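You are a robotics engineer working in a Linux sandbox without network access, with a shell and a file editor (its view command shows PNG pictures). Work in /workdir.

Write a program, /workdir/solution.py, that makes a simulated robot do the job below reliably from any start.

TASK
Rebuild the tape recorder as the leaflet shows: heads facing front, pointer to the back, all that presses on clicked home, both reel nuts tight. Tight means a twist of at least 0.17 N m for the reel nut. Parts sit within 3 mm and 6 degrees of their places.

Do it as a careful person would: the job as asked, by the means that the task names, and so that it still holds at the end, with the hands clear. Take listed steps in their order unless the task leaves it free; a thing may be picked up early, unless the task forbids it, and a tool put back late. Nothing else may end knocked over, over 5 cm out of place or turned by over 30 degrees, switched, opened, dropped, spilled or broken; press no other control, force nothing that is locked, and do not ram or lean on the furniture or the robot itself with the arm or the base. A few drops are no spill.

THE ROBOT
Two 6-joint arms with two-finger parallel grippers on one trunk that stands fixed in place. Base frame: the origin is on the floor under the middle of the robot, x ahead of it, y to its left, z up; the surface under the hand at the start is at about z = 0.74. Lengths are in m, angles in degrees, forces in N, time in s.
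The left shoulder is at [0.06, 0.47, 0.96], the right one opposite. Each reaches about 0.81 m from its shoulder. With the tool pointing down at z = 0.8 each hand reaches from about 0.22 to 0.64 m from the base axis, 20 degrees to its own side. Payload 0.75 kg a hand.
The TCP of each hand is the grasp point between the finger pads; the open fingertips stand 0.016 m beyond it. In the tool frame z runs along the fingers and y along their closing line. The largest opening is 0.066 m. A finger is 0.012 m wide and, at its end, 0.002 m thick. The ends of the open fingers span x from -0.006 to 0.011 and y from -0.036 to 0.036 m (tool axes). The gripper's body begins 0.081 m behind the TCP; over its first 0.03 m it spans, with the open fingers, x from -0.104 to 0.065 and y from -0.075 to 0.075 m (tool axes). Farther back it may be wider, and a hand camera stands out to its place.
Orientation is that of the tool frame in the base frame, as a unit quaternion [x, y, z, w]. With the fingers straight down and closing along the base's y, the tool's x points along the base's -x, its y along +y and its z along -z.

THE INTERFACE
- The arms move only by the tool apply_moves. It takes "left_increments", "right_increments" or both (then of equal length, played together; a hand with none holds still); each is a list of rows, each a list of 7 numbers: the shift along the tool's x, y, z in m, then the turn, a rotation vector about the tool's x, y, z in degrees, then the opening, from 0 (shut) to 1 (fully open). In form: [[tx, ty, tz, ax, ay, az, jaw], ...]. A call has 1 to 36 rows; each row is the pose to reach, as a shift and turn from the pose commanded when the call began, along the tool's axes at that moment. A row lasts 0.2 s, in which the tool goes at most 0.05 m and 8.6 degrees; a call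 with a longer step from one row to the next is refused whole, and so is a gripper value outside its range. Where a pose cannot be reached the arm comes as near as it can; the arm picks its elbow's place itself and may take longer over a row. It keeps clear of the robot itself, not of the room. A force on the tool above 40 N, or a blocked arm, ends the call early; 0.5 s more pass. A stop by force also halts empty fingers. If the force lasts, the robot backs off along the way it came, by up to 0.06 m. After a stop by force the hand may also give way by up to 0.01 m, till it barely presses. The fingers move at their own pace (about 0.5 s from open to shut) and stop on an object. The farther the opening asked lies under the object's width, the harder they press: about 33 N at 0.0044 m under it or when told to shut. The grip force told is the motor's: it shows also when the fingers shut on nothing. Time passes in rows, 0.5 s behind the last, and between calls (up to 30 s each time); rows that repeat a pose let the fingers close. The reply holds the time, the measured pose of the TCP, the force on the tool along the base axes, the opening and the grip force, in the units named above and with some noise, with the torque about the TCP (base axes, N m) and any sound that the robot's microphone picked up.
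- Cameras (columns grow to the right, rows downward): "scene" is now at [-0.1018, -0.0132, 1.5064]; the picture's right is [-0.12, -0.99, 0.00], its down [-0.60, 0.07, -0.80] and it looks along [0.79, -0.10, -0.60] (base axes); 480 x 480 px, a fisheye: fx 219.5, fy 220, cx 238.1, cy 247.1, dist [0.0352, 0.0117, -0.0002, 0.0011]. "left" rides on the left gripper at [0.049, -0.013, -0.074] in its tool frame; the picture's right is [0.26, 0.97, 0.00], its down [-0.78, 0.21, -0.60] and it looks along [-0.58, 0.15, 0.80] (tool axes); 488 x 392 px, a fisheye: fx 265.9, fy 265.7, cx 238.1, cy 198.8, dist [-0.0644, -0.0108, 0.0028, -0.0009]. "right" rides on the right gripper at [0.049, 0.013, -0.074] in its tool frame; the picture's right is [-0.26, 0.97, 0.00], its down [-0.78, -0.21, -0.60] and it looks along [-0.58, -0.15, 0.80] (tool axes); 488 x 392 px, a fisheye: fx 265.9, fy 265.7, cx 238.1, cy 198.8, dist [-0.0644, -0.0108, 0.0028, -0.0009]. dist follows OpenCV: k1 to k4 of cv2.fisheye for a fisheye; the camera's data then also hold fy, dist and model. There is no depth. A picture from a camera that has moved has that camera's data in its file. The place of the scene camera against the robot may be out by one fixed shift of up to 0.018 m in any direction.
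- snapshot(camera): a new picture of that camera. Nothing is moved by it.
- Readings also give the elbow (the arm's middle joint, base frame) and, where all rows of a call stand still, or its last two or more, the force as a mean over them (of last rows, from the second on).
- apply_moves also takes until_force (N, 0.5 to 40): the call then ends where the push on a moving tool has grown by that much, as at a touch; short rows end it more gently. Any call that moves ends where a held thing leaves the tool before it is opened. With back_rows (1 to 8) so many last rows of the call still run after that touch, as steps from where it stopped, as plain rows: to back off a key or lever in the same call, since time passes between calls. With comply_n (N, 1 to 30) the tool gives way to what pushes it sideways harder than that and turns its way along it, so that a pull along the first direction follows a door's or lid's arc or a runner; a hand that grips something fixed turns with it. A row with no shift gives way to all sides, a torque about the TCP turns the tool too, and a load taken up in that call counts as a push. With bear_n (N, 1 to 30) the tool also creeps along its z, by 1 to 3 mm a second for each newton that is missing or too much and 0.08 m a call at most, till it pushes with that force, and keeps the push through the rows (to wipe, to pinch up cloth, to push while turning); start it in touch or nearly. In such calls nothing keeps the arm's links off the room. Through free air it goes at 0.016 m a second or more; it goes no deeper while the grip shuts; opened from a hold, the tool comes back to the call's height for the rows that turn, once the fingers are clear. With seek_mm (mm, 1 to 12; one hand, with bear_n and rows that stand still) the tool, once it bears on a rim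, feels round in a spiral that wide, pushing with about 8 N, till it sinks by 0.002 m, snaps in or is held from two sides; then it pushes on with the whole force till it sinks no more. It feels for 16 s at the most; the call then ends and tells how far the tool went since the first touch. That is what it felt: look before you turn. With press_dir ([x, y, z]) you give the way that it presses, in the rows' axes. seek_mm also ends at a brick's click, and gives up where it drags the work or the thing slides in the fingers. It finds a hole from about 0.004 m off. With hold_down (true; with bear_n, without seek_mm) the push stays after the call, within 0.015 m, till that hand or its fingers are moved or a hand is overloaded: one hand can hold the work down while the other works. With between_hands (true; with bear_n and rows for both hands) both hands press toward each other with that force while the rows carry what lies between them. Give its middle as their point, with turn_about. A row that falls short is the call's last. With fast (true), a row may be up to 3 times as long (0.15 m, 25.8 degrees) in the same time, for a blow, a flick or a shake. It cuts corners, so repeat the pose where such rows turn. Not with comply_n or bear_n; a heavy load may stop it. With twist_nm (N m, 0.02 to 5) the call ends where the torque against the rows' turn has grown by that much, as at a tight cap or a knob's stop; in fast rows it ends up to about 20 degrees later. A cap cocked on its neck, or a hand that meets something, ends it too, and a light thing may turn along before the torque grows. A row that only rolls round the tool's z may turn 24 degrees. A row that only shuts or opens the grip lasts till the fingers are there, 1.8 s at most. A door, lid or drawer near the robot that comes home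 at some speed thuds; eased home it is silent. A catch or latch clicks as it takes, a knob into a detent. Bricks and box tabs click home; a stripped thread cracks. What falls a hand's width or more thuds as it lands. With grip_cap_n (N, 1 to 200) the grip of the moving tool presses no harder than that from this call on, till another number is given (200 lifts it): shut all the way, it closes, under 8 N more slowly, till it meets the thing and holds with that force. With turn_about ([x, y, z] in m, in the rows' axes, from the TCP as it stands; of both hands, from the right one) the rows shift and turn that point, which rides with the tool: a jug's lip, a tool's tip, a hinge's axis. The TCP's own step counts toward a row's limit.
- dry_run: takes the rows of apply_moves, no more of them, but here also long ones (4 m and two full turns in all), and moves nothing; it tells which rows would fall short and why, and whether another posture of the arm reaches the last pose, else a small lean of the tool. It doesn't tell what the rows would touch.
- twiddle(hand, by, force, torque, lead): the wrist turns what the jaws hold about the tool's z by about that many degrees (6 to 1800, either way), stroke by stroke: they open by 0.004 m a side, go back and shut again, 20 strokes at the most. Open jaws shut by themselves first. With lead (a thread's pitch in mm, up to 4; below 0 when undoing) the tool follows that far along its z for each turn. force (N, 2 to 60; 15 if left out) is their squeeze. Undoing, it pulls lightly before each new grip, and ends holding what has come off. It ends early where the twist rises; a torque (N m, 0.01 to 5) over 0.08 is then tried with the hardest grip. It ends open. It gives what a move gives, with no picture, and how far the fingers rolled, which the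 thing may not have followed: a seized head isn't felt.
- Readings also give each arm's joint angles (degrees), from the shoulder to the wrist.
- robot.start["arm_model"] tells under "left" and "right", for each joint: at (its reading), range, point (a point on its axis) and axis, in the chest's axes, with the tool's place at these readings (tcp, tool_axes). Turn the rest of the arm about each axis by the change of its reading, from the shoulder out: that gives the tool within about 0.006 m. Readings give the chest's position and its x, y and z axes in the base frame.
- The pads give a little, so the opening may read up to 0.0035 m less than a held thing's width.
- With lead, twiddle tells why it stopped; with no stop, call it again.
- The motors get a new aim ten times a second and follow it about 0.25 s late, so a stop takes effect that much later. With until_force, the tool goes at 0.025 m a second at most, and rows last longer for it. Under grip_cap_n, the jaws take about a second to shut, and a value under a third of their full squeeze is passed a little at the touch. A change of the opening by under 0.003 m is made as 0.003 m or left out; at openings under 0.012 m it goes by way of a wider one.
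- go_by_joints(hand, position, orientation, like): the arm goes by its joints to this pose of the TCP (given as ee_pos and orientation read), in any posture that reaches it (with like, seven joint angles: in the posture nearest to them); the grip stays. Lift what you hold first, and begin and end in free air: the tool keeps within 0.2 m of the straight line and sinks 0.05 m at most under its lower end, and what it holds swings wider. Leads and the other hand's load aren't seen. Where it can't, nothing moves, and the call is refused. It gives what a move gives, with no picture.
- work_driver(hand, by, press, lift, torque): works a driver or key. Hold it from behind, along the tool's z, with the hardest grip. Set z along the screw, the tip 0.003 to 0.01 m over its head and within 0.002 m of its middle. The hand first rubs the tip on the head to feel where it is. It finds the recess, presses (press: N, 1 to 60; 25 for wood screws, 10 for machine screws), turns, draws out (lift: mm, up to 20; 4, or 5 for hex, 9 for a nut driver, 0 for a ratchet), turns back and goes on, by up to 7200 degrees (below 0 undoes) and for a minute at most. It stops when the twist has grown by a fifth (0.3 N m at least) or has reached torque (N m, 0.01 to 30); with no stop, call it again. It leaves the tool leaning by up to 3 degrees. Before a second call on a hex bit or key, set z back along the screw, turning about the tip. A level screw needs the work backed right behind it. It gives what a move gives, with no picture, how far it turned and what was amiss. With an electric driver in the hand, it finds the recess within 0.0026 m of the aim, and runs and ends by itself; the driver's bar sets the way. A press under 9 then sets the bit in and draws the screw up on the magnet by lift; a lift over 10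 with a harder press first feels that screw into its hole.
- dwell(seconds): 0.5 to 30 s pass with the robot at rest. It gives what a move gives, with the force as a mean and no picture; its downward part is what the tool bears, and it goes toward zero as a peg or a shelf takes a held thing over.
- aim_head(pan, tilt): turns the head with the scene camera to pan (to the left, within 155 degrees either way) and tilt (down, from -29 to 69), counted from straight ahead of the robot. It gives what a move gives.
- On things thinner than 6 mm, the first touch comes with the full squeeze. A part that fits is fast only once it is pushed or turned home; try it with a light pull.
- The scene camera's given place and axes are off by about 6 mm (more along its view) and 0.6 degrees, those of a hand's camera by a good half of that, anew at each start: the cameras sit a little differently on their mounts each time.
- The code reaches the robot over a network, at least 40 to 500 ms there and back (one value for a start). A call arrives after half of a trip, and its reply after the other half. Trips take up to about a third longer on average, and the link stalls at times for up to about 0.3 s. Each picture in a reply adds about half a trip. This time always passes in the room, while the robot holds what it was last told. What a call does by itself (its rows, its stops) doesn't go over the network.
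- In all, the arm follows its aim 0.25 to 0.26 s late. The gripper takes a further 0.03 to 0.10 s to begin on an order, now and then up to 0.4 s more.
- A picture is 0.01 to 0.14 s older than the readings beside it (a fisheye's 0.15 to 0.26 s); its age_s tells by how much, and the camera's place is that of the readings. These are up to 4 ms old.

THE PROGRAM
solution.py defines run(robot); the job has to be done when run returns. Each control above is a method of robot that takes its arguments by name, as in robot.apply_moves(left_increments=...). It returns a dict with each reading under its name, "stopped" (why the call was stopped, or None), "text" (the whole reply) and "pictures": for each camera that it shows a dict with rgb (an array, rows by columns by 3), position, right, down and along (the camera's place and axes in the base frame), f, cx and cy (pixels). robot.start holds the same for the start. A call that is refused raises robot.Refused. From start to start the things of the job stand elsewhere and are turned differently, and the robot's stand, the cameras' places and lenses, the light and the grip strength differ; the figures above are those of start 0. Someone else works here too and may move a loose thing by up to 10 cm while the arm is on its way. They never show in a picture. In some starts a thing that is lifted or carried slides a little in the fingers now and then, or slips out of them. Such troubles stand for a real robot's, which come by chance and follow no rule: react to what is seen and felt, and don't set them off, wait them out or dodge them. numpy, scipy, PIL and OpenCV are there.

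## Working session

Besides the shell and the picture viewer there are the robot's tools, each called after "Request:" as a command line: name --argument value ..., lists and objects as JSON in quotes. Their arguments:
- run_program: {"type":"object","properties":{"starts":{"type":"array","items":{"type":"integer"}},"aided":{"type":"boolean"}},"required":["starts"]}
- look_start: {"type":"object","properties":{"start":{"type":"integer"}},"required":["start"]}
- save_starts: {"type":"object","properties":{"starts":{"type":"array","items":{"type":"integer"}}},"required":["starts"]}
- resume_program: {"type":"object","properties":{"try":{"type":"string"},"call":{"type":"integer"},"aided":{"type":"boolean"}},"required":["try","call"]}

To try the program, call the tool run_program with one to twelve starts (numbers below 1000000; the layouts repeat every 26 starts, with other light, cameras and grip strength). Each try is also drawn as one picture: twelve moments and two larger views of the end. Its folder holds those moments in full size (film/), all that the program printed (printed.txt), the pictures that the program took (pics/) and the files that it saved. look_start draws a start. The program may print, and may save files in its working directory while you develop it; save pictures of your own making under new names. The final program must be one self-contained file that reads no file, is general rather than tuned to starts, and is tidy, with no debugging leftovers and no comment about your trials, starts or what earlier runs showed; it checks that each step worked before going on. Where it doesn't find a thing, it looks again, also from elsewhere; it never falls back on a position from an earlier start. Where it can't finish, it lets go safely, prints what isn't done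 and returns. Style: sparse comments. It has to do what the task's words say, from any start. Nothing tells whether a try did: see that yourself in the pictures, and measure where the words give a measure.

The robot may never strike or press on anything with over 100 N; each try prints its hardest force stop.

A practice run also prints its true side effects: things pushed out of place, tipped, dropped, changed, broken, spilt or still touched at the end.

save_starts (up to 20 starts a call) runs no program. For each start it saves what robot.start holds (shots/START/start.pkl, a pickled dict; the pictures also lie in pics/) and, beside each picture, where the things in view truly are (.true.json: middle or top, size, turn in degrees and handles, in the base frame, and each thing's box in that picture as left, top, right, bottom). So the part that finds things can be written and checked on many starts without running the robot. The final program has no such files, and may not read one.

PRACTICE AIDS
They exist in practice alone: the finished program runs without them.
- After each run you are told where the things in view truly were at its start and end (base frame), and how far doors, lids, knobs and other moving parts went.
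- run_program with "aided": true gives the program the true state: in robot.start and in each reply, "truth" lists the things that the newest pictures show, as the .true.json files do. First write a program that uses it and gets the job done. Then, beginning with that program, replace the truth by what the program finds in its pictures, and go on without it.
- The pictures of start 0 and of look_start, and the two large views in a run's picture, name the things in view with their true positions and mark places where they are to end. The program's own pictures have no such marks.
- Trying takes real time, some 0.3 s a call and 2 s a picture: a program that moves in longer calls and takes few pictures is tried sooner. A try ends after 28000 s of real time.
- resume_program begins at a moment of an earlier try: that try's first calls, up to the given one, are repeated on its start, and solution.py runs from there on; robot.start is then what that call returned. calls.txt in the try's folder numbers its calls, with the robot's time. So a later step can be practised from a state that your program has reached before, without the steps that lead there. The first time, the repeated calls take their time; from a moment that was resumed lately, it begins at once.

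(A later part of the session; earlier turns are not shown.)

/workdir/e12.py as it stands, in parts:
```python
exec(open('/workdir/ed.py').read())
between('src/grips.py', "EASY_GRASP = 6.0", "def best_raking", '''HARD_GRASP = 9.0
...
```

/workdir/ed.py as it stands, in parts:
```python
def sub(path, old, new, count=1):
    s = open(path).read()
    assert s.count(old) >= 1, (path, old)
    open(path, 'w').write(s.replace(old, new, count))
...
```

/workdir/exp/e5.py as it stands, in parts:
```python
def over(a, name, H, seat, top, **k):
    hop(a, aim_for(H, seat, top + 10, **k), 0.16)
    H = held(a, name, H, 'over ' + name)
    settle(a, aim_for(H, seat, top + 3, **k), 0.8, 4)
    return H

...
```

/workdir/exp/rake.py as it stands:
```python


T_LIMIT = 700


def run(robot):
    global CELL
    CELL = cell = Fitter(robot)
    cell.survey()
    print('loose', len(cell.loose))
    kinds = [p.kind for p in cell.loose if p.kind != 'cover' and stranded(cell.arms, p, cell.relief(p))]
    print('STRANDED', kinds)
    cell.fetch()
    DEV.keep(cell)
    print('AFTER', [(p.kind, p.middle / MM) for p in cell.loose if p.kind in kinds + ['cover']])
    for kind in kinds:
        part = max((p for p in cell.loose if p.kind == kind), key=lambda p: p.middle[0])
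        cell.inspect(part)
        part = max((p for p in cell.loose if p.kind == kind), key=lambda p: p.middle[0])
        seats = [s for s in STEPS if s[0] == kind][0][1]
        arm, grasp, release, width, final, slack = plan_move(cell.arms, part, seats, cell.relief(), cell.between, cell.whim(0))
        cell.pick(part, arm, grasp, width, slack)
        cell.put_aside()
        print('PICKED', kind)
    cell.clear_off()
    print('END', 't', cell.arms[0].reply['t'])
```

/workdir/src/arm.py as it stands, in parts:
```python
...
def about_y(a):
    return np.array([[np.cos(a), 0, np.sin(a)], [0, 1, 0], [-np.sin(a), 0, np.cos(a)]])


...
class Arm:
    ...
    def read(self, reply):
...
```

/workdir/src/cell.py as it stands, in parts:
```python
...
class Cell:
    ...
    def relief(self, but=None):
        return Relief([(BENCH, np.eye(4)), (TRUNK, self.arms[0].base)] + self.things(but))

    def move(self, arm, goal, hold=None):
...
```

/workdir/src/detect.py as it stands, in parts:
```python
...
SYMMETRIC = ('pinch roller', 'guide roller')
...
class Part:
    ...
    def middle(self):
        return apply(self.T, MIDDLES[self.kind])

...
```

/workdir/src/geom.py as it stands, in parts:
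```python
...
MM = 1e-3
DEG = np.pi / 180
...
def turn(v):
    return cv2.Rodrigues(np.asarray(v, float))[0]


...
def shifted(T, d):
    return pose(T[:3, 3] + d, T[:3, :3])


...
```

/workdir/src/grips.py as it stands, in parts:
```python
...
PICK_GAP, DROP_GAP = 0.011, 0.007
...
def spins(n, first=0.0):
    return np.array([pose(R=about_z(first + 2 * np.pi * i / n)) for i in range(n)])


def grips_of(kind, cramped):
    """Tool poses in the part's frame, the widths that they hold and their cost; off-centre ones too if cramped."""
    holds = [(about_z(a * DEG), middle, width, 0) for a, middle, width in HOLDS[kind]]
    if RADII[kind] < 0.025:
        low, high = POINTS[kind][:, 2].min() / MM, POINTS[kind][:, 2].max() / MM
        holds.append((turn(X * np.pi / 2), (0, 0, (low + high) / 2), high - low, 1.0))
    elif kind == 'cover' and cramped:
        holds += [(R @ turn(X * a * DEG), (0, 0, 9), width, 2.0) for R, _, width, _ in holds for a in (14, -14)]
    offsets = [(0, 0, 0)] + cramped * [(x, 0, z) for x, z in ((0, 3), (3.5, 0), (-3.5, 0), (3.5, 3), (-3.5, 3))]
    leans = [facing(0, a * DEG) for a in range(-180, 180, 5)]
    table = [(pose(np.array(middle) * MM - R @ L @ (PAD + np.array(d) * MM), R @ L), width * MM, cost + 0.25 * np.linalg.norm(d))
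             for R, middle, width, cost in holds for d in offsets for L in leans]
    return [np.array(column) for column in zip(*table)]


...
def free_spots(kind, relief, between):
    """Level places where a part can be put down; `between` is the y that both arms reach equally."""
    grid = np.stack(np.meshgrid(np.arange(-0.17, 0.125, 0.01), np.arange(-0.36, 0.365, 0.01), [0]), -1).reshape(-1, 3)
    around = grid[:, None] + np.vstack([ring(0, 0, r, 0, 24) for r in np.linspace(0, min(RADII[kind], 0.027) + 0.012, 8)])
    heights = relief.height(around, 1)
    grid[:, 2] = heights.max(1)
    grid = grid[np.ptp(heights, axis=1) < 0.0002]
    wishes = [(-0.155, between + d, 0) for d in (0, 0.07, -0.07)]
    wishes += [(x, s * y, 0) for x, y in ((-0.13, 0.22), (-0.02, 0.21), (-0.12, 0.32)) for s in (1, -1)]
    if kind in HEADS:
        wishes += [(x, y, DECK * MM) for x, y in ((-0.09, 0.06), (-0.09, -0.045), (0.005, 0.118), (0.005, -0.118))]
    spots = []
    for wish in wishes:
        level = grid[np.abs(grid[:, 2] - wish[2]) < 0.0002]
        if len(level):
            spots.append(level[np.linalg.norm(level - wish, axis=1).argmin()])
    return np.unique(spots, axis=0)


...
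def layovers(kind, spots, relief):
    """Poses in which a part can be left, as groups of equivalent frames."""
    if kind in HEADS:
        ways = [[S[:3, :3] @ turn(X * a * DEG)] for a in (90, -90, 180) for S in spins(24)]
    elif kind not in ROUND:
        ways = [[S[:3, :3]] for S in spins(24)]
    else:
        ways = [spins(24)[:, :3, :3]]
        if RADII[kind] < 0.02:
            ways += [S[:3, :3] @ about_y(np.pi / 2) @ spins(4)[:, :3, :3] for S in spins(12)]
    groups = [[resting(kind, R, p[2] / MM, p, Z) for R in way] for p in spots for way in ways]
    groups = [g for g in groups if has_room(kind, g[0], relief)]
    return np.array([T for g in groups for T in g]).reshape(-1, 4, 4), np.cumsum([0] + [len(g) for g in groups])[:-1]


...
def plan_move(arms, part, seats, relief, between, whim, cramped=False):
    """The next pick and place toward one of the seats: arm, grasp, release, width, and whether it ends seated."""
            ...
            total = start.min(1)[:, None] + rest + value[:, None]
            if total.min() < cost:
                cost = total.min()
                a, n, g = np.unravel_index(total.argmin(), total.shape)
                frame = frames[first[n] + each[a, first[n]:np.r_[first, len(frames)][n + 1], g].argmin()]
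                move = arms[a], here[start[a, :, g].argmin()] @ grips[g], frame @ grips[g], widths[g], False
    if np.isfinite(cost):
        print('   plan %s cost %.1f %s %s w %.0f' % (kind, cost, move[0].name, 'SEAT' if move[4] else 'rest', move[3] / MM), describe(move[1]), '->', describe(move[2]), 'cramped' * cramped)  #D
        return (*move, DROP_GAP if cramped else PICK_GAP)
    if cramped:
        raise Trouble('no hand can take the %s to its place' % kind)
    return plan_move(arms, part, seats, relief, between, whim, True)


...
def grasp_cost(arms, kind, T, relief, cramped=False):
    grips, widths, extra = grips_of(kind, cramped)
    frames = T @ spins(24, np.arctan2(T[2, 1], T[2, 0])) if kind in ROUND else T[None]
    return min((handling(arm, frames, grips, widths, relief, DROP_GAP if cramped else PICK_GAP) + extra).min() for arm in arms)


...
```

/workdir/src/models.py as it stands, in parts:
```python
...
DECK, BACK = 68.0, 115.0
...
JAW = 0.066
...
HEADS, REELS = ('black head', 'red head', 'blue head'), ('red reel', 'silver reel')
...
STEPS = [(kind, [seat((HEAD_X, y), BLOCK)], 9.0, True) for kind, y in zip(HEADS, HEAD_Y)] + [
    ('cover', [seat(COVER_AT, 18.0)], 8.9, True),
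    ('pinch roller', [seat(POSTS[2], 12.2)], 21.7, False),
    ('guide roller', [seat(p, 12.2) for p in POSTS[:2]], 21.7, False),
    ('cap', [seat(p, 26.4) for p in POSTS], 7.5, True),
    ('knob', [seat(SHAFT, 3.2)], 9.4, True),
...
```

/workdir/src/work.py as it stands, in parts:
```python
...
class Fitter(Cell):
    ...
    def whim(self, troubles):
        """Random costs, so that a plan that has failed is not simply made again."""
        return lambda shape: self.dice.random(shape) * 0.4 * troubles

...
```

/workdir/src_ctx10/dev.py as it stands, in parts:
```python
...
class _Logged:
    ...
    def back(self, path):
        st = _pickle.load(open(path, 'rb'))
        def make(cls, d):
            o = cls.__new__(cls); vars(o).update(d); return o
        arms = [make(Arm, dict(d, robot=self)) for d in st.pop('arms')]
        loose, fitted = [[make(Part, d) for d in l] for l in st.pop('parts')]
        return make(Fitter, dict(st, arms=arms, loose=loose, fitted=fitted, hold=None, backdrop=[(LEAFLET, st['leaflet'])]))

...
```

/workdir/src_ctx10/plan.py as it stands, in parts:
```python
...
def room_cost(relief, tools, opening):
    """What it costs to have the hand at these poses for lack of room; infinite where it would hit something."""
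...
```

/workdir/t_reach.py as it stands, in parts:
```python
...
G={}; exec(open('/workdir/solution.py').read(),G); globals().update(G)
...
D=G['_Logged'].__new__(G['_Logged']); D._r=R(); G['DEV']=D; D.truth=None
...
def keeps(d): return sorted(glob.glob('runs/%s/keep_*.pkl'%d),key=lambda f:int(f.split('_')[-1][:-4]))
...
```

```bash
cd /workdir && for s in 187 192 218 197 223; do echo "######## $s"; awk '/STRANDED/{f=1} f' runs/017_start$s/out.txt | grep "plan\|rake\|Trying\|found\|PICK\|AFTER\|set down\|gone" | cut -c1-200 | head -30; done
```

```text
######## 187
      found 19736 lead 19736 platform at [164.2 -65.3   0.5] yaw 1 tilt 14 TRUE off [1.3 0.3 0.2] yaw -68 tilt 12
      found 44352 lead 44352 cover at [-156.7  337.7    7.6] yaw 172 tilt 0 TRUE off [ 0.2 -0.7 -0.9] yaw -8 tilt 0
   rake goals [(np.float64(0.27), np.float64(7.6355347317871765)), (np.float64(-0.23), np.float64(3.2486523645988257))] cost here [inf inf inf inf inf inf inf inf] elsewhere [ inf  inf  inf  inf 10.2 
   plan cover cost 14.6 left rest w 37 [-157  338    7] hd -97 lean -5 -> [-110  250    8] hd -105 lean -4 cramped
64 t159 l set down [ 0.2 -0.5  0.8] F [ 3. -3.  6.] open 37.3 
      found 46428 lead 46428 cover at [-107.5  249.1    7.6] yaw 165 tilt 0 TRUE off [ 0.  -1.1 -0.9] yaw -15 tilt 0
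   rake goals [(np.float64(0.27), np.float64(7.666629657519055)), (np.float64(-0.23), np.float64(3.2486523645988257))] cost here [inf inf inf inf inf inf inf inf] elsewhere [ inf  inf  inf  inf 10.2  
   plan cover cost 12.6 right rest w 37 [-108  250   13] hd -104 lean -46 -> [-109 -331   13] hd 44 lean -46 cramped
90 t210 r set down [-0.   0.9  1.2] F [-4.  0.  7.] open 38.6 
      found 42158 lead 42158 cover at [-110.1 -329.8    7.6] yaw 135 tilt 0 TRUE off [ 0.6  0.8 -0.9] yaw 135 tilt 0
   rake goals [(np.float64(0.27), np.float64(7.666629657519055)), (np.float64(-0.23), np.float64(3.2571388386642712))] cost here [inf inf inf inf inf 9.2 7.6 inf] elsewhere [ inf  inf  inf  inf 10.6 1
   rake cost 1.9 goal -230 ('[161 -35 109] hd -115 lean -55', '[ 139 -215  109] hd -115 lean -55')
122 t272 r set down [ 0.6 -0.  -0. ] F [-5.  0.  3.] open 37.3 
      found 15915 lead 15915 platform at [ 147.  -226.2    4.3] yaw -1 tilt 18 TRUE off [ 0.5  0.2 -0.6] yaw -82 tilt 20
AFTER [('platform', array([ 99.6, 192.7,   6.2])), ('cover', array([ -99.4, -220. ,    7.6])), ('platform', array([ 147. , -226.2,    4.3]))]
      found 14201 lead 14201 platform at [ 146.7 -226.6    4.3] yaw -6 tilt 18 TRUE off [ 0.8  0.6 -0.6] yaw -82 tilt 20
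   plan platform cost 1.7 right SEAT w 52 [ 147 -227    5] hd -178 lean -17 -> [ 52 -68  76] hd 150 lean -35 
153 t339 r set down [ 0.7 -0.  -0.1] F [2. 0. 4.] open 52.7 
PICKED platform
######## 192
      found 3907 lead 1067 pinch roller at [ 149.5 -133.1    1.6] yaw 7 tilt 36 TRUE off [1.  1.1 0.1] yaw -164 tilt 34
      found 42235 lead 42235 cover at [-153.5  284.9    7.6] yaw 144 tilt 0 TRUE off [-0.   0.1 -0.9] yaw -36 tilt 0
   rake goals [(np.float64(0.27), np.float64(6.665232423391048)), (np.float64(-0.25), np.float64(3.190117968480497))] cost here [inf inf inf inf inf inf inf inf] elsewhere [ inf  inf  inf  inf  9.9  9
   plan cover cost 12.5 left rest w 37 [-153  284   12] hd 53 lean +17 -> [-161  -90   12] hd -75 lean +17 cramped
60 t155 l set down [ 0.3  0.  -1. ] F [0. 0. 3.] open 37.7 
      found 32259 lead 32259 cover at [-160.9  -89.9    7.6] yaw 16 tilt 0 TRUE off [ 1.4 -1.1 -0.9] yaw -165 tilt 0
   rake goals [(np.float64(0.27), np.float64(6.667992592938375)), (np.float64(-0.25), np.float64(3.1891354168919723))] cost here [inf inf inf inf inf inf inf inf] elsewhere [ inf  inf  inf  inf  9.9  
   plan cover cost 5.9 right rest w 37 [-161  -90    9] hd 105 lean -14 -> [-110 -330    9] hd 30 lean -14 cramped
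Trying again: the fingers did not get round the cover.
      found 43032 lead 43032 cover at [-160.   -90.4    7.7] yaw 15 tilt 0 TRUE off [ 0.5  0.4 -0.9] yaw -165 tilt 0
   rake goals [(np.float64(0.27), np.float64(6.667992592938375)), (np.float64(-0.25), np.float64(3.199164149759396))] cost here [inf inf inf inf inf inf inf inf] elsewhere [ inf  inf  inf  inf 10.3 10
   plan cover cost 6.1 right rest w 37 [-160  -90    9] hd 105 lean -14 -> [-110 -330    9] hd 44 lean -14 cramped
Trying again: the fingers did not get round the cover.
      found 42751 lead 42751 cover at [-159.7  -90.1    7.6] yaw 15 tilt 0 TRUE off [ 0.2  0.1 -0.9] yaw -165 tilt 0
   rake goals [(np.float64(0.27), np.float64(6.667992592938375)), (np.float64(-0.25), np.float64(3.2046897342998437))] cost here [inf inf inf inf inf inf inf inf] elsewhere [ inf  inf  inf  inf 10.1 1
   plan cover cost 6.4 right rest w 37 [-160  -90    9] hd -74 lean -14 -> [ -90 -240    9] hd 105 lean -14 cramped
109 t258 r set down [0.8 0.4 1.1] F [-5. -3.  7.] open 38.0 
      found 48901 lead 48901 cover at [ -87.6 -239.6    7.6] yaw 15 tilt 0 TRUE off [ 0.1  0.6 -0.9] yaw 15 tilt 0
   rake goals [(np.float64(0.27), np.float64(6.667992592938375)), (np.float64(-0.25), np.float64(3.216224652374575))] cost here [inf inf inf inf 6.4 6.4 7.3 7.8] elsewhere [ inf  inf  inf  inf 10.4 10
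   rake cost 1.7 goal -250 ('[ 144 -106  108] hd 64 lean +56', '[ 142 -236  108] hd 64 lean +56')
141 t317 r set down [1.5 0.2 0.6] F [-2. -1.  5.] open 37.2 
      found 4762 lead 1274 pinch roller at [ 148.9 -247.9    1.8] yaw -1 tilt 35 TRUE off [-0.4 -0.1 -0.1] yaw -159 tilt 38
AFTER [('cover', array([ -88.5, -239.8,    8.3])), ('pinch roller', array([ 148.9, -247.9,    1.8]))]
      found 5217 lead 2134 pinch roller at [ 148.8 -247.5    1.7] yaw -2 tilt 36 TRUE off [-0.3 -0.5 -0. ] yaw -159 tilt 38
   plan pinch roller cost 4.2 right SEAT w 26 [ 149 -248    2] hd -179 lean -24 -> [-68 -80  87] hd 165 lean -59 
171 t388 r set down [ 0.6 -0.6 -1.5] F [ 0. -0.  3.] open 24.2 
PICKED pinch roller
######## 218
      found 42416 lead 42416 cover at [-153.5  285.7    7.6] yaw 144 tilt 0 TRUE off [-0.  -0.7 -0.9] yaw -36 tilt 0
   rake goals [(np.float64(0.27), np.float64(6.6003368212638485)), (np.float64(-0.25), np.float64(3.19204529362289))] cost here [inf inf inf inf inf inf inf inf] elsewhere [ inf  inf  inf  inf  9.9  9
   plan cover cost 11.8 left rest w 37 [-153  286    9] hd 53 lean +14 -> [-160  -80    9] hd -75 lean +14 cramped
Trying again: the fingers did not get hold of the cover.
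      found 16021 lead 16021 cover at [-140.2  278.7    7.6] yaw 143 tilt 0 TRUE off [-1.3  0.3 -0.9] yaw -37 tilt 180
      found 19352 lead 19352 cover at [-140.5  279.1    7.6] yaw 143 tilt 0 TRUE off [-1.  -0.1 -0.9] yaw -37 tilt 180
   rake goals [(np.float64(0.27), np.float64(6.60804132507114)), (np.float64(-0.25), np.float64(3.19204529362289))] cost here [inf inf inf inf inf inf inf inf] elsewhere [ inf  inf  inf  inf 10.3 10.1
   plan cover cost 12.4 left rest w 37 [-141  279    9] hd 53 lean +14 -> [-160  -80    9] hd -75 lean +14 cramped
79 t197 l set down [ 0.8 -0.4  0.9] F [-2.  5.  3.] open 38.9 
      found 17469 lead 17469 cover at [-159.2  -79.1    7.6] yaw 16 tilt 0 TRUE off [ 0.7  0.1 -0.9] yaw -165 tilt 180
   rake goals [(np.float64(0.27), np.float64(6.610611039872526)), (np.float64(-0.25), np.float64(3.200165315198577))] cost here [inf inf inf inf inf inf inf inf] elsewhere [ inf  inf  inf  inf 10.1 10
   plan cover cost 6.3 right rest w 37 [-159  -79    9] hd 105 lean +13 -> [-110 -330    9] hd -14 lean -14 cramped
Trying again: the fingers did not get round the cover.
      found 15159 lead 8616 cover at [-157.   -77.5    9.7] yaw 15 tilt 4 TRUE off [-0.5 -0.5 -3. ] yaw -165 tilt 180
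   rake goals [(np.float64(0.27), np.float64(6.610611039872526)), (np.float64(-0.25), np.float64(3.2071737880501363))] cost here [inf inf inf inf inf inf inf inf] elsewhere [ inf  inf  inf  inf 10.5 1
   plan cover cost 5.9 right rest w 37 [-157  -77   11] hd 105 lean -11 -> [-110 -330    9] hd 30 lean -14 cramped
Trying again: the fingers did not get round the cover.
      found 14889 lead 11893 cover at [-156.7  -76.9   10.1] yaw 15 tilt 5 TRUE off [-0.8 -0.1 -3.4] yaw -165 tilt 180
   rake goals [(np.float64(0.27), np.float64(6.610611039872526)), (np.float64(-0.25), np.float64(3.21057958991837))] cost here [inf inf inf inf inf inf inf inf] elsewhere [ inf  inf  inf  inf 11.1 10.
   plan cover cost 6.4 right rest w 37 [-157  -77   11] hd 105 lean -10 -> [ -90 -240    9] hd -75 lean -14 cramped
126 t294 r set down [0.4 0.1 1.2] F [-6. -4. 10.] open 38.0 
      found 18507 lead 18507 cover at [ -88.1 -239.1    7.6] yaw 15 tilt 0 TRUE off [-1.4  1.1 -0.9] yaw 15 tilt 180
   rake goals [(np.float64(0.27), np.float64(6.610611039872526)), (np.float64(-0.25), np.float64(3.2212011653727943))] cost here [inf inf inf inf 6.8 6.3 8.  8.2] elsewhere [ inf  inf  inf  inf 10.8 1
Trying again: the cover is not where it was.
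      found 24994 lead 24994 cover at [ -90.1 -239.8   13.5] yaw 15 tilt 13 TRUE off [ 0.6  1.8 -6.8] yaw 15 tilt 180
   rake goals [(np.float64(0.27), np.float64(6.610611039872526)), (np.float64(-0.25), np.float64(3.22713879959061))] cost here [inf inf inf inf 8.6 7.9 8.8 8.9] elsewhere [ inf  inf  inf  inf 11.6 10.
   rake cost 1.7 goal -250 ('[ 140 -113  108] hd 68 lean +60', '[ 140 -243  108] hd 68 lean +60')
163 t375 r set down [ 0.6  0.7 -0.2] F [-5. -1.  3.] open 38.4 
      found 5065 lead 974 pinch roller at [ 149.9 -246.5    1.6] yaw 1 tilt 32 TRUE off [-0.4  0.5  0.1] yaw -156 tilt 35
AFTER [('cover', array([ -89.4, -239.4,   12.2])), ('pinch roller', array([ 149.9, -246.5,    1.6]))]
######## 197
      found 6423 lead 4694 knob at [164.8  99.6  -2.8] yaw -166 tilt 0 TRUE off [2.7 1.4 0.5] yaw -162 tilt 0
      found 39429 lead 39429 cover at [-151.   321.8    7.6] yaw 70 tilt 0 TRUE off [-0.5 -0.8 -0.9] yaw 70 tilt 0
   rake goals [(np.float64(0.23), np.float64(2.2801015884928555)), (np.float64(-0.27), np.float64(5.6505063977238095))] cost here [inf inf inf inf inf inf inf inf] elsewhere [ 9.1  8.9 10.4 13.8  inf 
   plan cover cost 0.3 left SEAT w 37 [-151  322    8] hd -20 lean -15 -> [-20 200   8] hd 0 lean -14 
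62 t158 l set down [ 2.9 -0.9  0.9] F [-3.  2.  2.] open 37.2 
      found 39919 lead 39919 cover at [-15.6 198.2   7.6] yaw 90 tilt 0 TRUE off [ 0.1 -0.2 -0.9] yaw 91 tilt 0
   rake goals [(np.float64(0.23), np.float64(2.2887846668704617)), (np.float64(-0.27), np.float64(5.6505063977238095))] cost here [inf inf inf inf inf inf inf inf] elsewhere [8.3 8.1 9.2 9.7 inf inf i
   plan cover cost 0.9 left SEAT w 37 [-16 198   8] hd 0 lean -15 -> [-120  320    8] hd -75 lean -14 
85 t199 l set down [0.6 0.7 0.9] F [1. 0. 7.] open 37.2 
      found 45050 lead 45050 cover at [-120.7  319.7    7.6] yaw 15 tilt 0 TRUE off [ 0.2 -0.7 -0.9] yaw 15 tilt 0
   rake goals [(np.float64(0.23), np.float64(2.292517845949107)), (np.float64(-0.27), np.float64(5.6505063977238095))] cost here [4.8 4.6 5.9 6.8 inf inf inf inf] elsewhere [ 9.1  8.9 10.4 13.9  inf  
   rake cost 0.9 goal 230 ('[173  76 109] hd -70 lean +57', '[158 226 109] hd -70 lean +57')
119 t262 l set down [ 0.5 -0.6  0.7] F [-3.  4.  4.] open 37.2 
      found 3300 lead 1650 knob at [148.7 232.   -2.8] yaw -75 tilt 0 TRUE off [2.8 2.  0.5] yaw -76 tilt 0
AFTER [('cover', array([-119.6,  319.4,    8.3])), ('knob', array([148.7, 232. ,  -2.8]))]
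      found 3433 lead 2763 knob at [149.5 233.7  -2.8] yaw -76 tilt 0 TRUE off [2.  0.3 0.5] yaw -76 tilt 0
   plan knob cost 0.6 left SEAT w 22 [150 234  -2] hd -179 lean -14 -> [-86 112  81] hd -103 lean -14 
150 t341 l set down [-0.6  1.2 -0.2] F [-4.  3.  5.] open 20.5 
PICKED knob
######## 223
      found 5648 lead 4148 knob at [164.5  99.7  -2.8] yaw -166 tilt 0 TRUE off [3.  1.3 0.5] yaw -162 tilt 0
      gone blue head [-53.  327.9  19.8]
      found 38917 lead 38917 cover at [-153.   321.6    7.6] yaw 70 tilt 0 TRUE off [ 1.5 -0.6 -0.9] yaw 70 tilt 0
      found 2467 lead 438 red head at [-53.9 251.6  13.7] yaw -0 tilt 1 TRUE off [-0.6  0.4  1. ] yaw 0 tilt 0
      found 981 lead 536 blue head at [-54.  329.1  14.1] yaw 1 tilt 2 TRUE off [-0.5 -1.1  0.6] yaw 0 tilt 0
   rake goals [(np.float64(0.23), np.float64(2.313272235753711)), (np.float64(-0.27), np.float64(5.63521036319214))] cost here [inf inf inf inf inf inf inf inf] elsewhere [ 9.2  9.  10.5  inf  inf  in
   plan cover cost 0.3 left SEAT w 37 [-153  322    8] hd -19 lean -14 -> [-20 200   8] hd 0 lean -14 
62 t169 l set down [ 2.  -0.9 -0.3] F [-9.  5.  2.] open 37.2 
      found 39833 lead 39833 cover at [-17.4 198.4   7.6] yaw 90 tilt 0 TRUE off [-0.1 -0.4 -0.9] yaw 90 tilt 0
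   rake goals [(np.float64(0.23), np.float64(2.3167354245086895)), (np.float64(-0.27), np.float64(5.63521036319214))] cost here [5.2 5.  6.5 inf inf inf inf inf] elsewhere [8.4 8.2 9.3 9.8 inf inf inf
   rake cost 0.9 goal 230 ('[172  77 106] hd -69 lean +57', '[157 227 106] hd -69 lean +57')
97 t241 l set down [-0.2  0.2 -0.2] F [-1.  1.  4.] open 37.2 
      found 2129 lead 764 knob at [149.  233.1  -2.8] yaw -77 tilt 0 TRUE off [2.5 1.9 0.5] yaw -77 tilt 0
AFTER [('cover', array([-120.2,  320.2,    7.4])), ('knob', array([149. , 233.1,  -2.8]))]
   plan knob cost 0.9 left SEAT w 22 [149 233  -2] hd -173 lean -14 -> [-86 112  81] hd -96 lean -14 
130 t314 l set down [-0.4 -0.2  0.4] F [-3.  1.  8.] open 20.5 
PICKED knob
```

```bash
cd /workdir && grep -h "plan cover" runs/01[456]_start*/out.txt | cut -c1-130; echo; grep -c cramped runs/016_start*/out.txt; grep -h cramped runs/01[46]_start*/out.txt | cut -c1-140 | head -30; cat t_rake1.py; cat t_reach.py
```

```text
   plan cover cost 0.1 left SEAT w 37 [-186  160    7] hd -101 lean -5 -> [-52   8  93] hd -90 lean -4 
   plan cover cost 6.3 left rest w 37 [-153  123    9] hd -93 lean -14 -> [-130  230    9] hd -30 lean -14 cramped
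   plan cover cost 0.4 left SEAT w 37 [-131  228    8] hd -29 lean -10 -> [-52   8  93] hd 89 lean -10 
   plan cover cost 0.4 left SEAT w 37 [-175  199    8] hd -119 lean -10 -> [-52   8  93] hd 90 lean -10 
   plan cover cost 0.1 left SEAT w 37 [-121  356    7] hd -93 lean +0 -> [-52   8  93] hd -90 lean +0 
   plan cover cost 0.1 left SEAT w 37 [-159  348    8] hd -27 lean +0 -> [-52   8  93] hd -90 lean +0 
   plan cover cost 0.1 left SEAT w 37 [-121  248    7] hd -98 lean -4 -> [-52   8  93] hd -90 lean -4 
   plan cover cost 0.3 left SEAT w 37 [-189  245    8] hd -88 lean -10 -> [-52   8  93] hd 89 lean -10 
   plan cover cost 1.2 left SEAT w 37 [-157  176    8] hd 97 lean -25 -> [-52   8  93] hd 90 lean -25 
   plan cover cost 0.1 left SEAT w 37 [-122  341    8] hd 75 lean -4 -> [-52   8  93] hd -90 lean -4 
   plan cover cost 3.4 left SEAT w 37 [-165  237    8] hd 156 lean -34 -> [-52   8  93] hd 90 lean -35 
   plan cover cost 0.3 left SEAT w 37 [-140  219    7] hd -33 lean -10 -> [-52   8  93] hd 89 lean -10 
   plan cover cost 0.5 left SEAT w 37 [-138  185    7] hd 171 lean -9 -> [-52   8  93] hd 90 lean -10 
   plan cover cost 1.4 left SEAT w 37 [-150  219    8] hd -17 lean -20 -> [-52   8  94] hd 89 lean -19 
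   plan cover cost 2.3 left SEAT w 37 [-157  338    7] hd -97 lean -39 -> [-52   8  94] hd 90 lean -40 
   plan cover cost 0.4 left SEAT w 37 [-174  199    8] hd -119 lean -10 -> [-52   8  94] hd 90 lean -10 
   plan cover cost 0.4 left SEAT w 37 [-192  174    8] hd -82 lean -10 -> [-52   8  94] hd 89 lean -10 
   plan cover cost 0.2 left SEAT w 37 [-174  325    8] hd -103 lean +0 -> [-52   8  94] hd -90 lean +0 
   plan cover cost 0.3 left SEAT w 37 [-153  286    8] hd 54 lean -9 -> [-52   8  94] hd 89 lean -10 
   plan cover cost 0.1 left SEAT w 37 [-121  356    8] hd -93 lean +0 -> [-52   8  94] hd -90 lean +0 
   plan cover cost 3.3 left SEAT w 37 [-164  238    8] hd 156 lean -34 -> [-52   8  94] hd 90 lean -35 
   plan cover cost 0.3 left SEAT w 37 [-140  219    8] hd -33 lean -10 -> [-52   8  94] hd 89 lean -10 
   plan cover cost 0.3 left SEAT w 37 [-152  322    8] hd -19 lean -9 -> [-52   8  94] hd 89 lean -10 
   plan cover cost 0.1 left SEAT w 37 [-138  358    8] hd -78 lean -5 -> [-52   8  94] hd -90 lean -4 
   plan cover cost 0.1 left SEAT w 37 [-141  310    8] hd -6 lean -5 -> [-52   8  94] hd -90 lean -4 

runs/016_start160/out.txt:0
runs/016_start161/out.txt:0
runs/016_start162/out.txt:0
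runs/016_start163/out.txt:0
runs/016_start165/out.txt:0
runs/016_start166/out.txt:0
runs/016_start167/out.txt:0
runs/016_start168/out.txt:1
runs/016_start170/out.txt:0
runs/016_start171/out.txt:0
runs/016_start172/out.txt:0
runs/016_start174/out.txt:0
   plan black head cost 6.8 left rest w 18 [-26 286  11] hd -62 lean -15 -> [ 20 113  79] hd 59 lean -14 cramped
   plan cover cost 6.3 left rest w 37 [-153  123    9] hd -93 lean -14 -> [-130  230    9] hd -30 lean -14 cramped
   plan platform cost 8.8 right SEAT w 52 [ 179 -174   -3] hd 43 lean +45 -> [ 52 -70  78] hd 75 lean +45 cramped
   plan cap cost 11.2 right rest w 15 [ -86 -387    6] hd -45 lean -44 -> [-160 -141   10] hd 90 lean +45 cramped
   plan cap cost 10.2 left rest w 15 [-146 -144    6] hd -17 lean +45 -> [-119  321   10] hd 59 lean -45 cramped
   plan pinch roller cost 10.3 right SEAT w 26 [ 166 -205   -2] hd 21 lean +40 -> [-70 -80  89] hd 14 lean +40 cramped
   plan cap cost 10.1 right rest w 15 [-224 -348   -6] hd 99 lean +45 -> [-119 -321   10] hd -60 lean -45 cramped
   plan cap cost 10.1 right rest w 15 [-220 -144   -6] hd -82 lean +44 -> [-120 -331   10] hd -90 lean -45 cramped
   plan cap cost 10.2 right rest w 15 [-118 -330    6] hd -47 lean -44 -> [-100 -299   10] hd -90 lean +45 cramped
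   plan cap cost 10.0 right rest w 15 [-221 -145   -6] hd -77 lean +44 -> [-120 -331   10] hd -90 lean -45 cramped
from t_reach import *
import time
class Got(Exception): pass
for lay,(d,kind,p,w) in CASES.items():
    cell=D.back(keeps(d)[0]); p=np.array(p)*MM; G['CELL']=cell
    cell.loose=[q for q in cell.loose if np.linalg.norm(q.middle-p)>.02]
    part=Part([(1e4,resting(kind,np.eye(3),TABLE,p,Z),kind)]); cell.loose.append(part)
    for q in cell.loose: q.inspected=True
    def pick(pt,arm,grasp,width,slack):
        print('pick',pt.kind,arm.name,describe(grasp)); cell.hold=Hold(arm,pt,inv(pt.T)@grasp)
    def set_down(frame): print('set down',frame[:3,3]/MM,np.arctan2(frame[1,0],frame[0,0])/DEG); cell.hold.part.put(frame); cell.hold=None
    def travel(arm,goal,hold=None):
        path=route(arm,goal,cell.relief(hold.part),np.vstack([HAND_POINTS,hold.outline]),.025); print('route',len(path),(path[-1]/DEG))
        cell.put_aside(); raise Got()
    cell.pick,cell.set_down,cell.travel=pick,set_down,travel
    t=time.time(); print('LAYOUT',lay,[q.kind for q in cell.loose if stranded(cell.arms,q,cell.relief())],time.time()-t)
    try:
        for _ in range(4): cell.bring_rake(part,cell.whim(0)); print('t',time.time()-t)
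    except Got: pass
for d in sorted(glob.glob('runs/01[46]_start*')):
    cell=D.back(keeps(d[5:])[0]); relief=cell.relief()
    print(d[5:],[(q.kind,(q.middle/MM).round().tolist(),round(float(grasp_cost(cell.arms,q.kind,q.T,relief)),1)) for q in cell.loose if q.middle[0]>.115 and abs(q.middle[1])<.26])
import sys,glob
G={}; exec(open('/workdir/solution.py').read(),G); globals().update(G)
class R: pass
D=G['_Logged'].__new__(G['_Logged']); D._r=R(); G['DEV']=D; D.truth=None
np.set_printoptions(precision=1,suppress=True,linewidth=200)
def keeps(d): return sorted(glob.glob('runs/%s/keep_*.pkl'%d),key=lambda f:int(f.split('_')[-1][:-4]))
CASES={5:('016_start161','platform',(165.5,-65,1),52.2),8:('014_start138','cap',(171.2,-55.7,-6),14.7),10:('016_start166','pinch roller',(151,-131,1),26),15:('016_start171','knob',(167,101,-2),22)}
if __name__=='__main__':
  for lay,(d,kind,p,w) in CASES.items():
    cell=D.back(keeps(d)[0]); p=np.array(p)*MM
    cell.loose=[q for q in cell.loose if np.linalg.norm(q.middle-p)>.02]
    print('LAYOUT',lay,kind,'leaflet',cell.backdrop[0][1][:3,3]/MM,np.arctan2(*cell.backdrop[0][1][1::-1,0])/DEG)
    relief=cell.relief()
    for arm in cell.arms:
        par=np.array([(h,lean,roll) for h in range(-180,180,5) for lean in range(-50,52,2) for roll in range(-30,31,6)])
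        Rs=np.array([facing(h*DEG,l*DEG)@turn(X*r*DEG) for h,l,r in par])
        tools=np.tile(np.eye(4),(len(Rs),1,1)); tools[:,:3,:3]=Rs; tools[:,:3,3]=p+Z*.002-Rs@PAD
        q=arm.joints(tools); ok=((q>JOINT_LOW-np.array([0,0,6,0,0,0])*DEG)&(q<JOINT_HIGH+np.array([0,2,0,0,0,0])*DEG)).all(1)
        if not ok.any(): print(' ',arm.name,'none'); continue
        o=w*MM+.007; t=tools[ok]
        rows=np.c_[par[ok],q[ok][:,[1,2,4]]/DEG,relief.room(t,both_sides(SHANK_POINTS,o),0)/MM,relief.room(t,BODY_POINTS,0)/MM]
        print(' ',arm.name,ok.sum(),'least lean',np.degrees(np.arccos(-t[:,2,2])).min().round())
        for roll in (0,12,24):
            r=rows[np.abs(rows[:,2])==roll]
            if len(r): print(r[np.argsort(-r[:,6:].min(1))[:2]].round(1))
```

```bash
cd /workdir && awk '/plan cover cost 5.9/{f=1} f' runs/017_start192/out.txt | cut -c1-200 | head -48; echo; awk '/plan cover cost 11.8/{f=1} f' runs/017_start218/out.txt | cut -c1-200 | head -12
```

```text
   plan cover cost 5.9 right rest w 37 [-161  -90    9] hd 105 lean -14 -> [-110 -330    9] hd 30 lean -14 cramped
70 t185 r travel miss [ 1.3  0.5 -0.4  0.1  0.   0.1] F [ 0. -0.  3.] open 66.0 
71 look r sup 0.82 corr [-2.5 -0.4 -0.5  0.2  0.3  0.3]
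      sighted 0.80 [ 1.1 -0.9 -1.1 -0.   0.  -0.7] cover at [-159.8  -90.9    6.5] yaw 15 tilt 0 TRUE off [ 0.3 -0.1  0.2] yaw -165 tilt 0
74 t189 r at the grasp [ 0.6  1.9 15.3] F [-5. -7. 22.] open 44.5 
Trying again: the fingers did not get round the cover.
===== fetch pinch roller [ 149.5 -133.1    1.6] True
78 t195 r travel miss [ 0.3  0.2  0.9  0.2  0.  -0.1] F [ 1.  2. -3.] open 66.0 
79 look r sup 0.85 corr [ 0.4  0.7 -0.1  0.  -0.  -0.1]
80 t200 r travel miss [-0.5 -0.6 -0.3 -0.4 -0.1  0.1] F [-4. -7.  0.] open 66.0 
81 look r sup 0.67 corr [ 2.3  0.6  0.9 -0.2  0.1 -0.2]
      found 43032 lead 43032 cover at [-160.   -90.4    7.7] yaw 15 tilt 0 TRUE off [ 0.5  0.4 -0.9] yaw -165 tilt 0
   rake goals [(np.float64(0.27), np.float64(6.667992592938375)), (np.float64(-0.25), np.float64(3.199164149759396))] cost here [inf inf inf inf inf inf inf inf] elsewhere [ inf  inf  inf  inf 10.3 10
   plan cover cost 6.1 right rest w 37 [-160  -90    9] hd 105 lean -14 -> [-110 -330    9] hd 44 lean -14 cramped
82 t210 r travel miss [ 0.2  0.4 -0.4  0.1  0.1 -0.1] F [0. 0. 3.] open 66.0 
83 look r sup 0.80 corr [-2.6 -1.2 -1.2  0.3 -0.   0.3]
      sighted 0.80 [ 0.6 -0.1 -1.1 -0.   0.   0.2] cover at [-159.5  -90.5    6.6] yaw 15 tilt 0 TRUE off [-0.   0.5  0.1] yaw -165 tilt 0
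85 t214 r at the grasp [ 1.1  2.8 15.2] F [-6. -7. 22.] open 44.5 
Trying again: the fingers did not get round the cover.
===== fetch pinch roller [ 149.5 -133.1    1.6] True
89 t220 r travel miss [-0.1 -0.1  0.5 -0.1  0.1  0. ] F [-5. -7.  1.] open 66.0 
90 look r sup 0.85 corr [ 0.5  0.6  0.3  0.   0.  -0.1]
91 t224 r travel miss [ 1.4  1.  -0.4  0.2 -0.3  0.2] F [ 0. -1.  2.] open 66.0 
92 look r sup 0.69 corr [ 2.3  0.5  0.5 -0.3  0.  -0.2]
      found 42751 lead 42751 cover at [-159.7  -90.1    7.6] yaw 15 tilt 0 TRUE off [ 0.2  0.1 -0.9] yaw -165 tilt 0
   rake goals [(np.float64(0.27), np.float64(6.667992592938375)), (np.float64(-0.25), np.float64(3.2046897342998437))] cost here [inf inf inf inf inf inf inf inf] elsewhere [ inf  inf  inf  inf 10.1 1
   plan cover cost 6.4 right rest w 37 [-160  -90    9] hd -74 lean -14 -> [ -90 -240    9] hd 105 lean -14 cramped
93 t234 r travel miss [-0.6 -2.4 -0.5 -0.4  0.2 -0. ] F [1. 1. 3.] open 66.0 
94 look r sup 0.82 corr [-0.5 -2.1 -0.3 -0.  -0.3  0.1]
      sighted 0.86 [-0.2 -0.1 -0.2  0.   0.   0.3] cover at [-159.9  -90.3    7.4] yaw 15 tilt 0 TRUE off [ 0.4  0.3 -0.7] yaw -165 tilt 0
99 t241 r at the grasp [-1.   0.9  0.6] F [-4. -4.  3.] open 43.9 
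103 look r sup 0.78 corr [-0.   0.2 -0.3  0.   0.  -0. ]
      refit 0.87 [-1.4 -0.1 -0.2  0.7  0.2 -0. ]
105 t254 r travel miss [-0.1 -0.4  0.3  0.2  0.2  0.1] F [-6. -4.  2.] open 38.0 
106 look r sup 0.80 corr [-1.8  1.1  0.1  0.2  0.3  0.1]
      refit 0.87 [-0.1 -0.2  0.7 -2.2  0.2 -0.1]
109 t258 r set down [0.8 0.4 1.1] F [-5. -3.  7.] open 38.0 
===== fetch pinch roller [ 149.5 -133.1    1.6] True
114 t265 r travel miss [-0.6 -0.1  0.6 -0.2 -0.1 -0.2] F [ 5.  4. -2.] open 65.8 
115 look r sup 0.83 corr [ 0.3  0.1 -0.3 -0.   0.   0. ]
116 t268 r travel miss [-0.7  0.4 -0.9  0.1 -0.  -0.3] F [-3. -7.  3.] open 65.8 
117 look r sup 0.94 corr [-0.7 -0.5 -0.4  0.1 -0.  -0.2]
      found 48901 lead 48901 cover at [ -87.6 -239.6    7.6] yaw 15 tilt 0 TRUE off [ 0.1  0.6 -0.9] yaw 15 tilt 0
   rake goals [(np.float64(0.27), np.float64(6.667992592938375)), (np.float64(-0.25), np.float64(3.216224652374575))] cost here [inf inf inf inf 6.4 6.4 7.3 7.8] elsewhere [ inf  inf  inf  inf 10.4 10
119 t282 r travel miss [-0.4 -1.8  0.1 -0.4 -0.2 -0.1] F [-1. -0.  2.] open 65.8 
120 look r sup 0.90 corr [ 2.7 -0.6 -0.1 -0.3 -0.4  0.3]
      sighted 0.81 [-0.8  0.1  0.2 -0.  -0.  -0. ] cover at [ -88.4 -239.4    7.9] yaw 15 tilt 0 TRUE off [ 0.9  0.4 -1.2] yaw 15 tilt 0
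124 t287 r at the grasp [ 0.8  0.7 -0.4] F [ 6.  1. -5.] open 47.8 

   plan cover cost 11.8 left rest w 37 [-153  286    9] hd 53 lean +14 -> [-160  -80    9] hd -75 lean +14 cramped
49 t132 l travel miss [-0.  -0.2  0.4  0.1  0.2  0.2] F [ 7. -4. -4.] open 66.0 
50 look l sup 0.89 corr [-0.4 -0.7  0.3 -0.2 -0.1 -0.2]
      sighted 0.77 [-0.7 -0.1 -0.9  0.  -0.   0.1] cover at [-154.1  285.6    6.8] yaw 144 tilt 0 TRUE off [ 0.6 -0.6 -0.1] yaw -36 tilt 0
54 t137 l at the grasp [ 1.1 -1.6  1.1] F [ 3. -2.  2.] open 43.9 
55 t138 l shut F [ 4. -3.  0.] open 8.3 
Trying again: the fingers did not get hold of the cover.
===== fetch pinch roller [ 150.3 -132.4    1.3] True
60 t148 l travel miss [ 0.  -0.2  0.8 -0.1 -0.1 -0.1] F [ 5. -4. -2.] open 66.0 
61 look l sup 0.68 corr [ 0.4  0.7 -0.3  0.   0.  -0.3]
62 t152 l travel miss [-0.5  0.8 -0.9  0.5  0.1  0.1] F [-5. -1.  1.] open 66.0 
63 look l sup 0.81 corr [-0.5  0.7  0.3  0.2  0.1  0.5]
```

```bash
cd /workdir && cat > t_r2.py <<'EOF'
from t_reach import *
cell=D.back(keeps('017_start190')[-1]); G['CELL']=cell
part=max((p for p in cell.loose if p.kind=='cap'),key=lambda p:p.middle[0])
seats=[s for s in STEPS if s[0]=='cap'][0][1]
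for dx,dy in ((0,0),(2.5,0),(2.5,20),(2.5,40),(2.5,60),(6,0),(10,0)):
    T0=part.T; part.T=shifted(T0,np.array([dx,dy,0])*MM); relief=cell.relief()
    print(part.middle/MM,[round(float(grasp_cost(cell.arms,'cap',part.T,relief,c)),1) for c in (False,True)], [round(float(grasp_cost(cell.arms,'cap',part.T,cell.relief(part),c)),1) for c in (False,True)])
    try: plan_move(cell.arms,part,seats,relief,cell.between,cell.whim(0))
    except Trouble as e: print(e)
    part.T=T0
EOF
timeout 300 python -u t_r2.py 2>&1 | cut -c1-200; grep -h "plan cap" runs/016_start*/out.txt | grep rest | cut -c1-130 | head -30
```

```text
[145.6 205.8  -6.6] [inf, 1.7] [inf, 1.6]
no hand can take the cap to its place
[148.1 205.8  -6.6] [1.9, 1.5] [1.9, 1.2]
no hand can take the cap to its place
[148.1 225.8  -6.6] [1.5, 1.5] [1.5, 1.1]
no hand can take the cap to its place
[148.1 245.8  -6.6] [1.2, 1.2] [1.2, 1.1]
no hand can take the cap to its place
[148.1 265.8  -6.6] [1.1, 1.1] [1.1, 1.1]
no hand can take the cap to its place
[151.6 205.8  -6.6] [0.4, 0.8] [0.4, 0.4]
no hand can take the cap to its place
[155.6 205.8  -6.6] [0.3, 0.9] [0.3, 0.3]
   plan cap cost 13.8 left rest w 15 [157 205  -3] hd 154 lean -30 -> [-160  343    6] hd -90 lean +60 cramped
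   plan cap cost 4.1 right rest w 15 [ 197 -363   -6] hd -158 lean -35 -> [-150   20    6] hd -150 lean -35 
   plan cap cost 3.6 right rest w 15 [ 131 -204    6] hd -138 lean -30 -> [-150   30    6] hd -165 lean -29 
   plan cap cost 3.1 right rest w 15 [ 150 -431   -6] hd 176 lean -20 -> [-150  -90    6] hd 165 lean -19 
   plan cap cost 10.0 right rest w 15 [-221 -145   -6] hd -77 lean +44 -> [-120 -331   10] hd -90 lean -45 cramped
   plan cap cost 2.3 right rest w 15 [ -48 -385    6] hd 17 lean +4 -> [-150  -30    6] hd 14 lean +4 
   plan cap cost 2.4 right rest w 15 [-209 -213   -6] hd 0 lean +5 -> [-150  -90    6] hd 14 lean +4 
```

```bash
cd /workdir && cp -r src src_ctx11 && cat > e13.py <<'EOF'
exec(open('/workdir/ed.py').read())
g='/workdir/src/grips.py'
sub(g,"""    elif kind == 'cover' and cramped:
        holds += [(R @ turn(X * a * DEG), (0, 0, 9), width, 2.0) for R, _, width, _ in holds for a in (14, -14)]
    offsets = [(0, 0, 0)] + cramped * [(x, 0, z) for x, z in ((0, 3), (3.5, 0), (-3.5, 0), (3.5, 3), (-3.5, 3))]
""","""    offsets = [(0, 0, 0)] + cramped * [(x, 0, z) for x, z in ((0, 3), (3.5, 0), (-3.5, 0), (3.5, 3), (-3.5, 3))]
    if kind == 'cover' and cramped:
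        # Fingers that lean across it keep clear of the deck, but may tip it over.
        holds += [(R @ turn(X * a * DEG), (0, 0, 8), width, (a / 6) ** 2) for R, _, width, _ in holds for a in (6, -6, 11, -11)]
        offsets = [(x, 0, 0) for x in (0, 12, -12)]
""")
sub(g,"""    if kind in HEADS:
        wishes += [(x, y, DECK * MM) for x, y in ((-0.09, 0.06), (-0.09, -0.045), (0.005, 0.118), (0.005, -0.118))]
""","""    if kind in HEADS:
        wishes += [(x, y, DECK * MM) for x, y in ((-0.09, 0.06), (-0.09, -0.045), (0.005, 0.118), (0.005, -0.118))]
    if kind == 'cover':
        wishes += [(x, y, DECK * MM) for x, y in ((0, 0), (0.01, 0.02), (0.01, -0.02))]
""")
sub(g,"""            ways += [S[:3, :3] @ about_y(np.pi / 2) @ spins(4)[:, :3, :3] for S in spins(12)]
""","""            ways += [S[:3, :3] @ about_y(np.pi / 2) @ spins(4)[:, :3, :3] for S in spins(12)]
            ways += [ways[0] @ about_y(np.pi)] * (kind not in SYMMETRIC)
""")
sub(g,"""        return (*move, DROP_GAP if cramped else PICK_GAP)
""","""        roomy = np.isfinite(room_cost(relief, move[1][None], min(move[3] + PICK_GAP, JAW))[0])
        return (*move, PICK_GAP if roomy else DROP_GAP)
""")
EOF
python e13.py && ./build.sh exp/rake.py && timeout 300 python -u t_r2.py 2>&1 | cut -c1-200; timeout 250 python -u t_rake1.py 2>&1 | cut -c1-200 | head -50
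```

```text
[145.6 205.8  -6.6] [inf, 1.7] [inf, 1.6]
no hand can take the cap to its place
[148.1 205.8  -6.6] [1.9, 1.5] [1.9, 1.2]
no hand can take the cap to its place
[148.1 225.8  -6.6] [1.5, 1.5] [1.5, 1.1]
no hand can take the cap to its place
[148.1 245.8  -6.6] [1.2, 1.2] [1.2, 1.1]
no hand can take the cap to its place
[148.1 265.8  -6.6] [1.1, 1.1] [1.1, 1.1]
no hand can take the cap to its place
[151.6 205.8  -6.6] [0.4, 0.8] [0.4, 0.4]
no hand can take the cap to its place
[155.6 205.8  -6.6] [0.3, 0.9] [0.3, 0.3]
   plan cap cost 13.8 left rest w 15 [157 205  -3] hd 154 lean -30 -> [-160  343    6] hd -90 lean +60 cramped
LAYOUT 5 ['platform'] 0.15166592597961426
   rake goals [(np.float64(0.27), np.float64(7.286643405700939)), (np.float64(-0.23), np.float64(3.2331261596024947))] cost here [inf inf inf inf inf inf inf inf] elsewhere [ inf  inf  inf  inf 10.2 1
   plan cover cost 3.3 left SEAT w 37 [-156  338    8] hd -97 lean -40 -> [10 20 76] hd 105 lean -40 
pick cover left [-156  338    8] hd -97 lean -40
set down [10. 20. 68.] 14.999999999999998
t 0.6044163703918457
   rake goals [(np.float64(0.27), np.float64(7.286643405700939)), (np.float64(-0.23), np.float64(3.2331261596024947))] cost here [inf inf inf inf 6.5 6.2 7.2 7.8] elsewhere [ inf  inf  inf  inf 10.2 1
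pick cover right [ 24 -31  76] hd -75 lean -40
   rake cost 1.9 goal -230 ('[160 -35 108] hd 68 lean +60', '[ 140 -215  108] hd 68 lean +60')
route 19 [ 18.7  59.4  43.8  63.8  44.1 -82.6]
set down [-100. -220.    0.] 29.999999999999996
LAYOUT 8 ['cap'] 0.16657042503356934
   rake goals [(np.float64(0.21), np.float64(4.759915747544909)), (np.float64(-0.19), np.float64(inf))] cost here [7.1 6.9 8.1 8.5 inf inf inf inf] elsewhere [11.2 11.  12.1 12.6  inf  inf  inf  inf]
pick cover left [-108  392    7] hd 75 lean -40
   rake cost 1.3 goal 210 ('[162 -79 109] hd -69 lean +55', '[143 201 109] hd -69 lean +55')
route 26 [ 30.2  56.   47.2  43.8  39.1 -71.5]
set down [-120.  320.    0.] 150.23369806312036
LAYOUT 10 ['pinch roller'] 0.13152384757995605
   rake goals [(np.float64(0.27), np.float64(6.612837055073585)), (np.float64(-0.27), np.float64(3.2393609101568677))] cost here [inf inf inf inf inf inf inf inf] elsewhere [ inf  inf  inf  inf 10.   
   plan cover cost 7.3 left rest w 37 [-153  285    7] hd -126 lean -30 -> [10  0 76] hd 90 lean -29 
pick cover left [-153  285    7] hd -126 lean -30
set down [10.  0. 68.] -2.586846271016353e-15
t 0.5995044708251953
   rake goals [(np.float64(0.27), np.float64(6.612837055073585)), (np.float64(-0.27), np.float64(3.2393609101568677))] cost here [inf inf inf inf inf inf inf inf] elsewhere [ inf  inf  inf  inf 10.   
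   plan cover cost 4.1 right SEAT w 37 [10  0 76] hd -90 lean -39 -> [ -90 -240    8] hd -75 lean -40 
pick cover right [10  0 76] hd -90 lean -39
set down [ -90. -240.   -0.] 14.999999999999993
t 1.1045355796813965
   rake goals [(np.float64(0.27), np.float64(6.612837055073585)), (np.float64(-0.27), np.float64(3.2393609101568677))] cost here [inf inf inf inf 6.  5.8 6.9 7.7] elsewhere [ inf  inf  inf  inf 10.   
pick cover right [ -76 -291    7] hd -75 lean -39
   rake cost 1.7 goal -270 ('[ 141 -112  108] hd 68 lean +60', '[ 140 -262  108] hd 68 lean +60')
route 18 [ 22.7  56.9  48.9  62.4  41.  -87. ]
set down [ -90. -240.    0.] -5.441961076425416e-14
LAYOUT 15 ['knob'] 0.22815155982971191
   rake goals [(np.float64(0.23), np.float64(2.284549515787204)), (np.float64(-0.27), np.float64(5.654498421343588))] cost here [inf inf inf inf inf inf inf inf] elsewhere [8.5 8.3 9.3 9.9 inf inf inf
   plan cover cost 0.3 left SEAT w 37 [-151  321    8] hd -19 lean -15 -> [-20 200   8] hd 0 lean -14 
pick cover left [-151  321    8] hd -19 lean -15
set down [-20. 200.  -0.] 89.99999999999999
t 0.5966963768005371
   rake goals [(np.float64(0.23), np.float64(2.284549515787204)), (np.float64(-0.27), np.float64(5.654498421343588))] cost here [5.2 4.9 6.5 inf inf inf inf inf] elsewhere [8.4 8.1 9.3 9.8 inf inf inf
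pick cover left [-73 200   7] hd 180 lean -40
   rake cost 1.0 goal 230 ('[156  72 109] hd -79 lean +55', '[144 222 109] hd -79 lean +55')
route 26 [ 25.8  55.8  46.9  55.4  45.9 -81. ]
set down [-120.  320.    0.] -15.000000000000021
014_start104 [('platform', [126.0, 202.0, 6.0], 0.0)]
014_start106 [('platform', [126.0, 213.0, 6.0], 0.6), ('platform', [179.0, -174.0, -5.0], 4.3)]
014_start110 []
014_start115 [('pinch roller', [169.0, -215.0, -5.0], inf)]
014_start117 [('pinch roller', [168.0, -204.0, -5.0], inf)]
014_start121 [('cap', [172.0, -232.0, -7.0], 0.9)]
```

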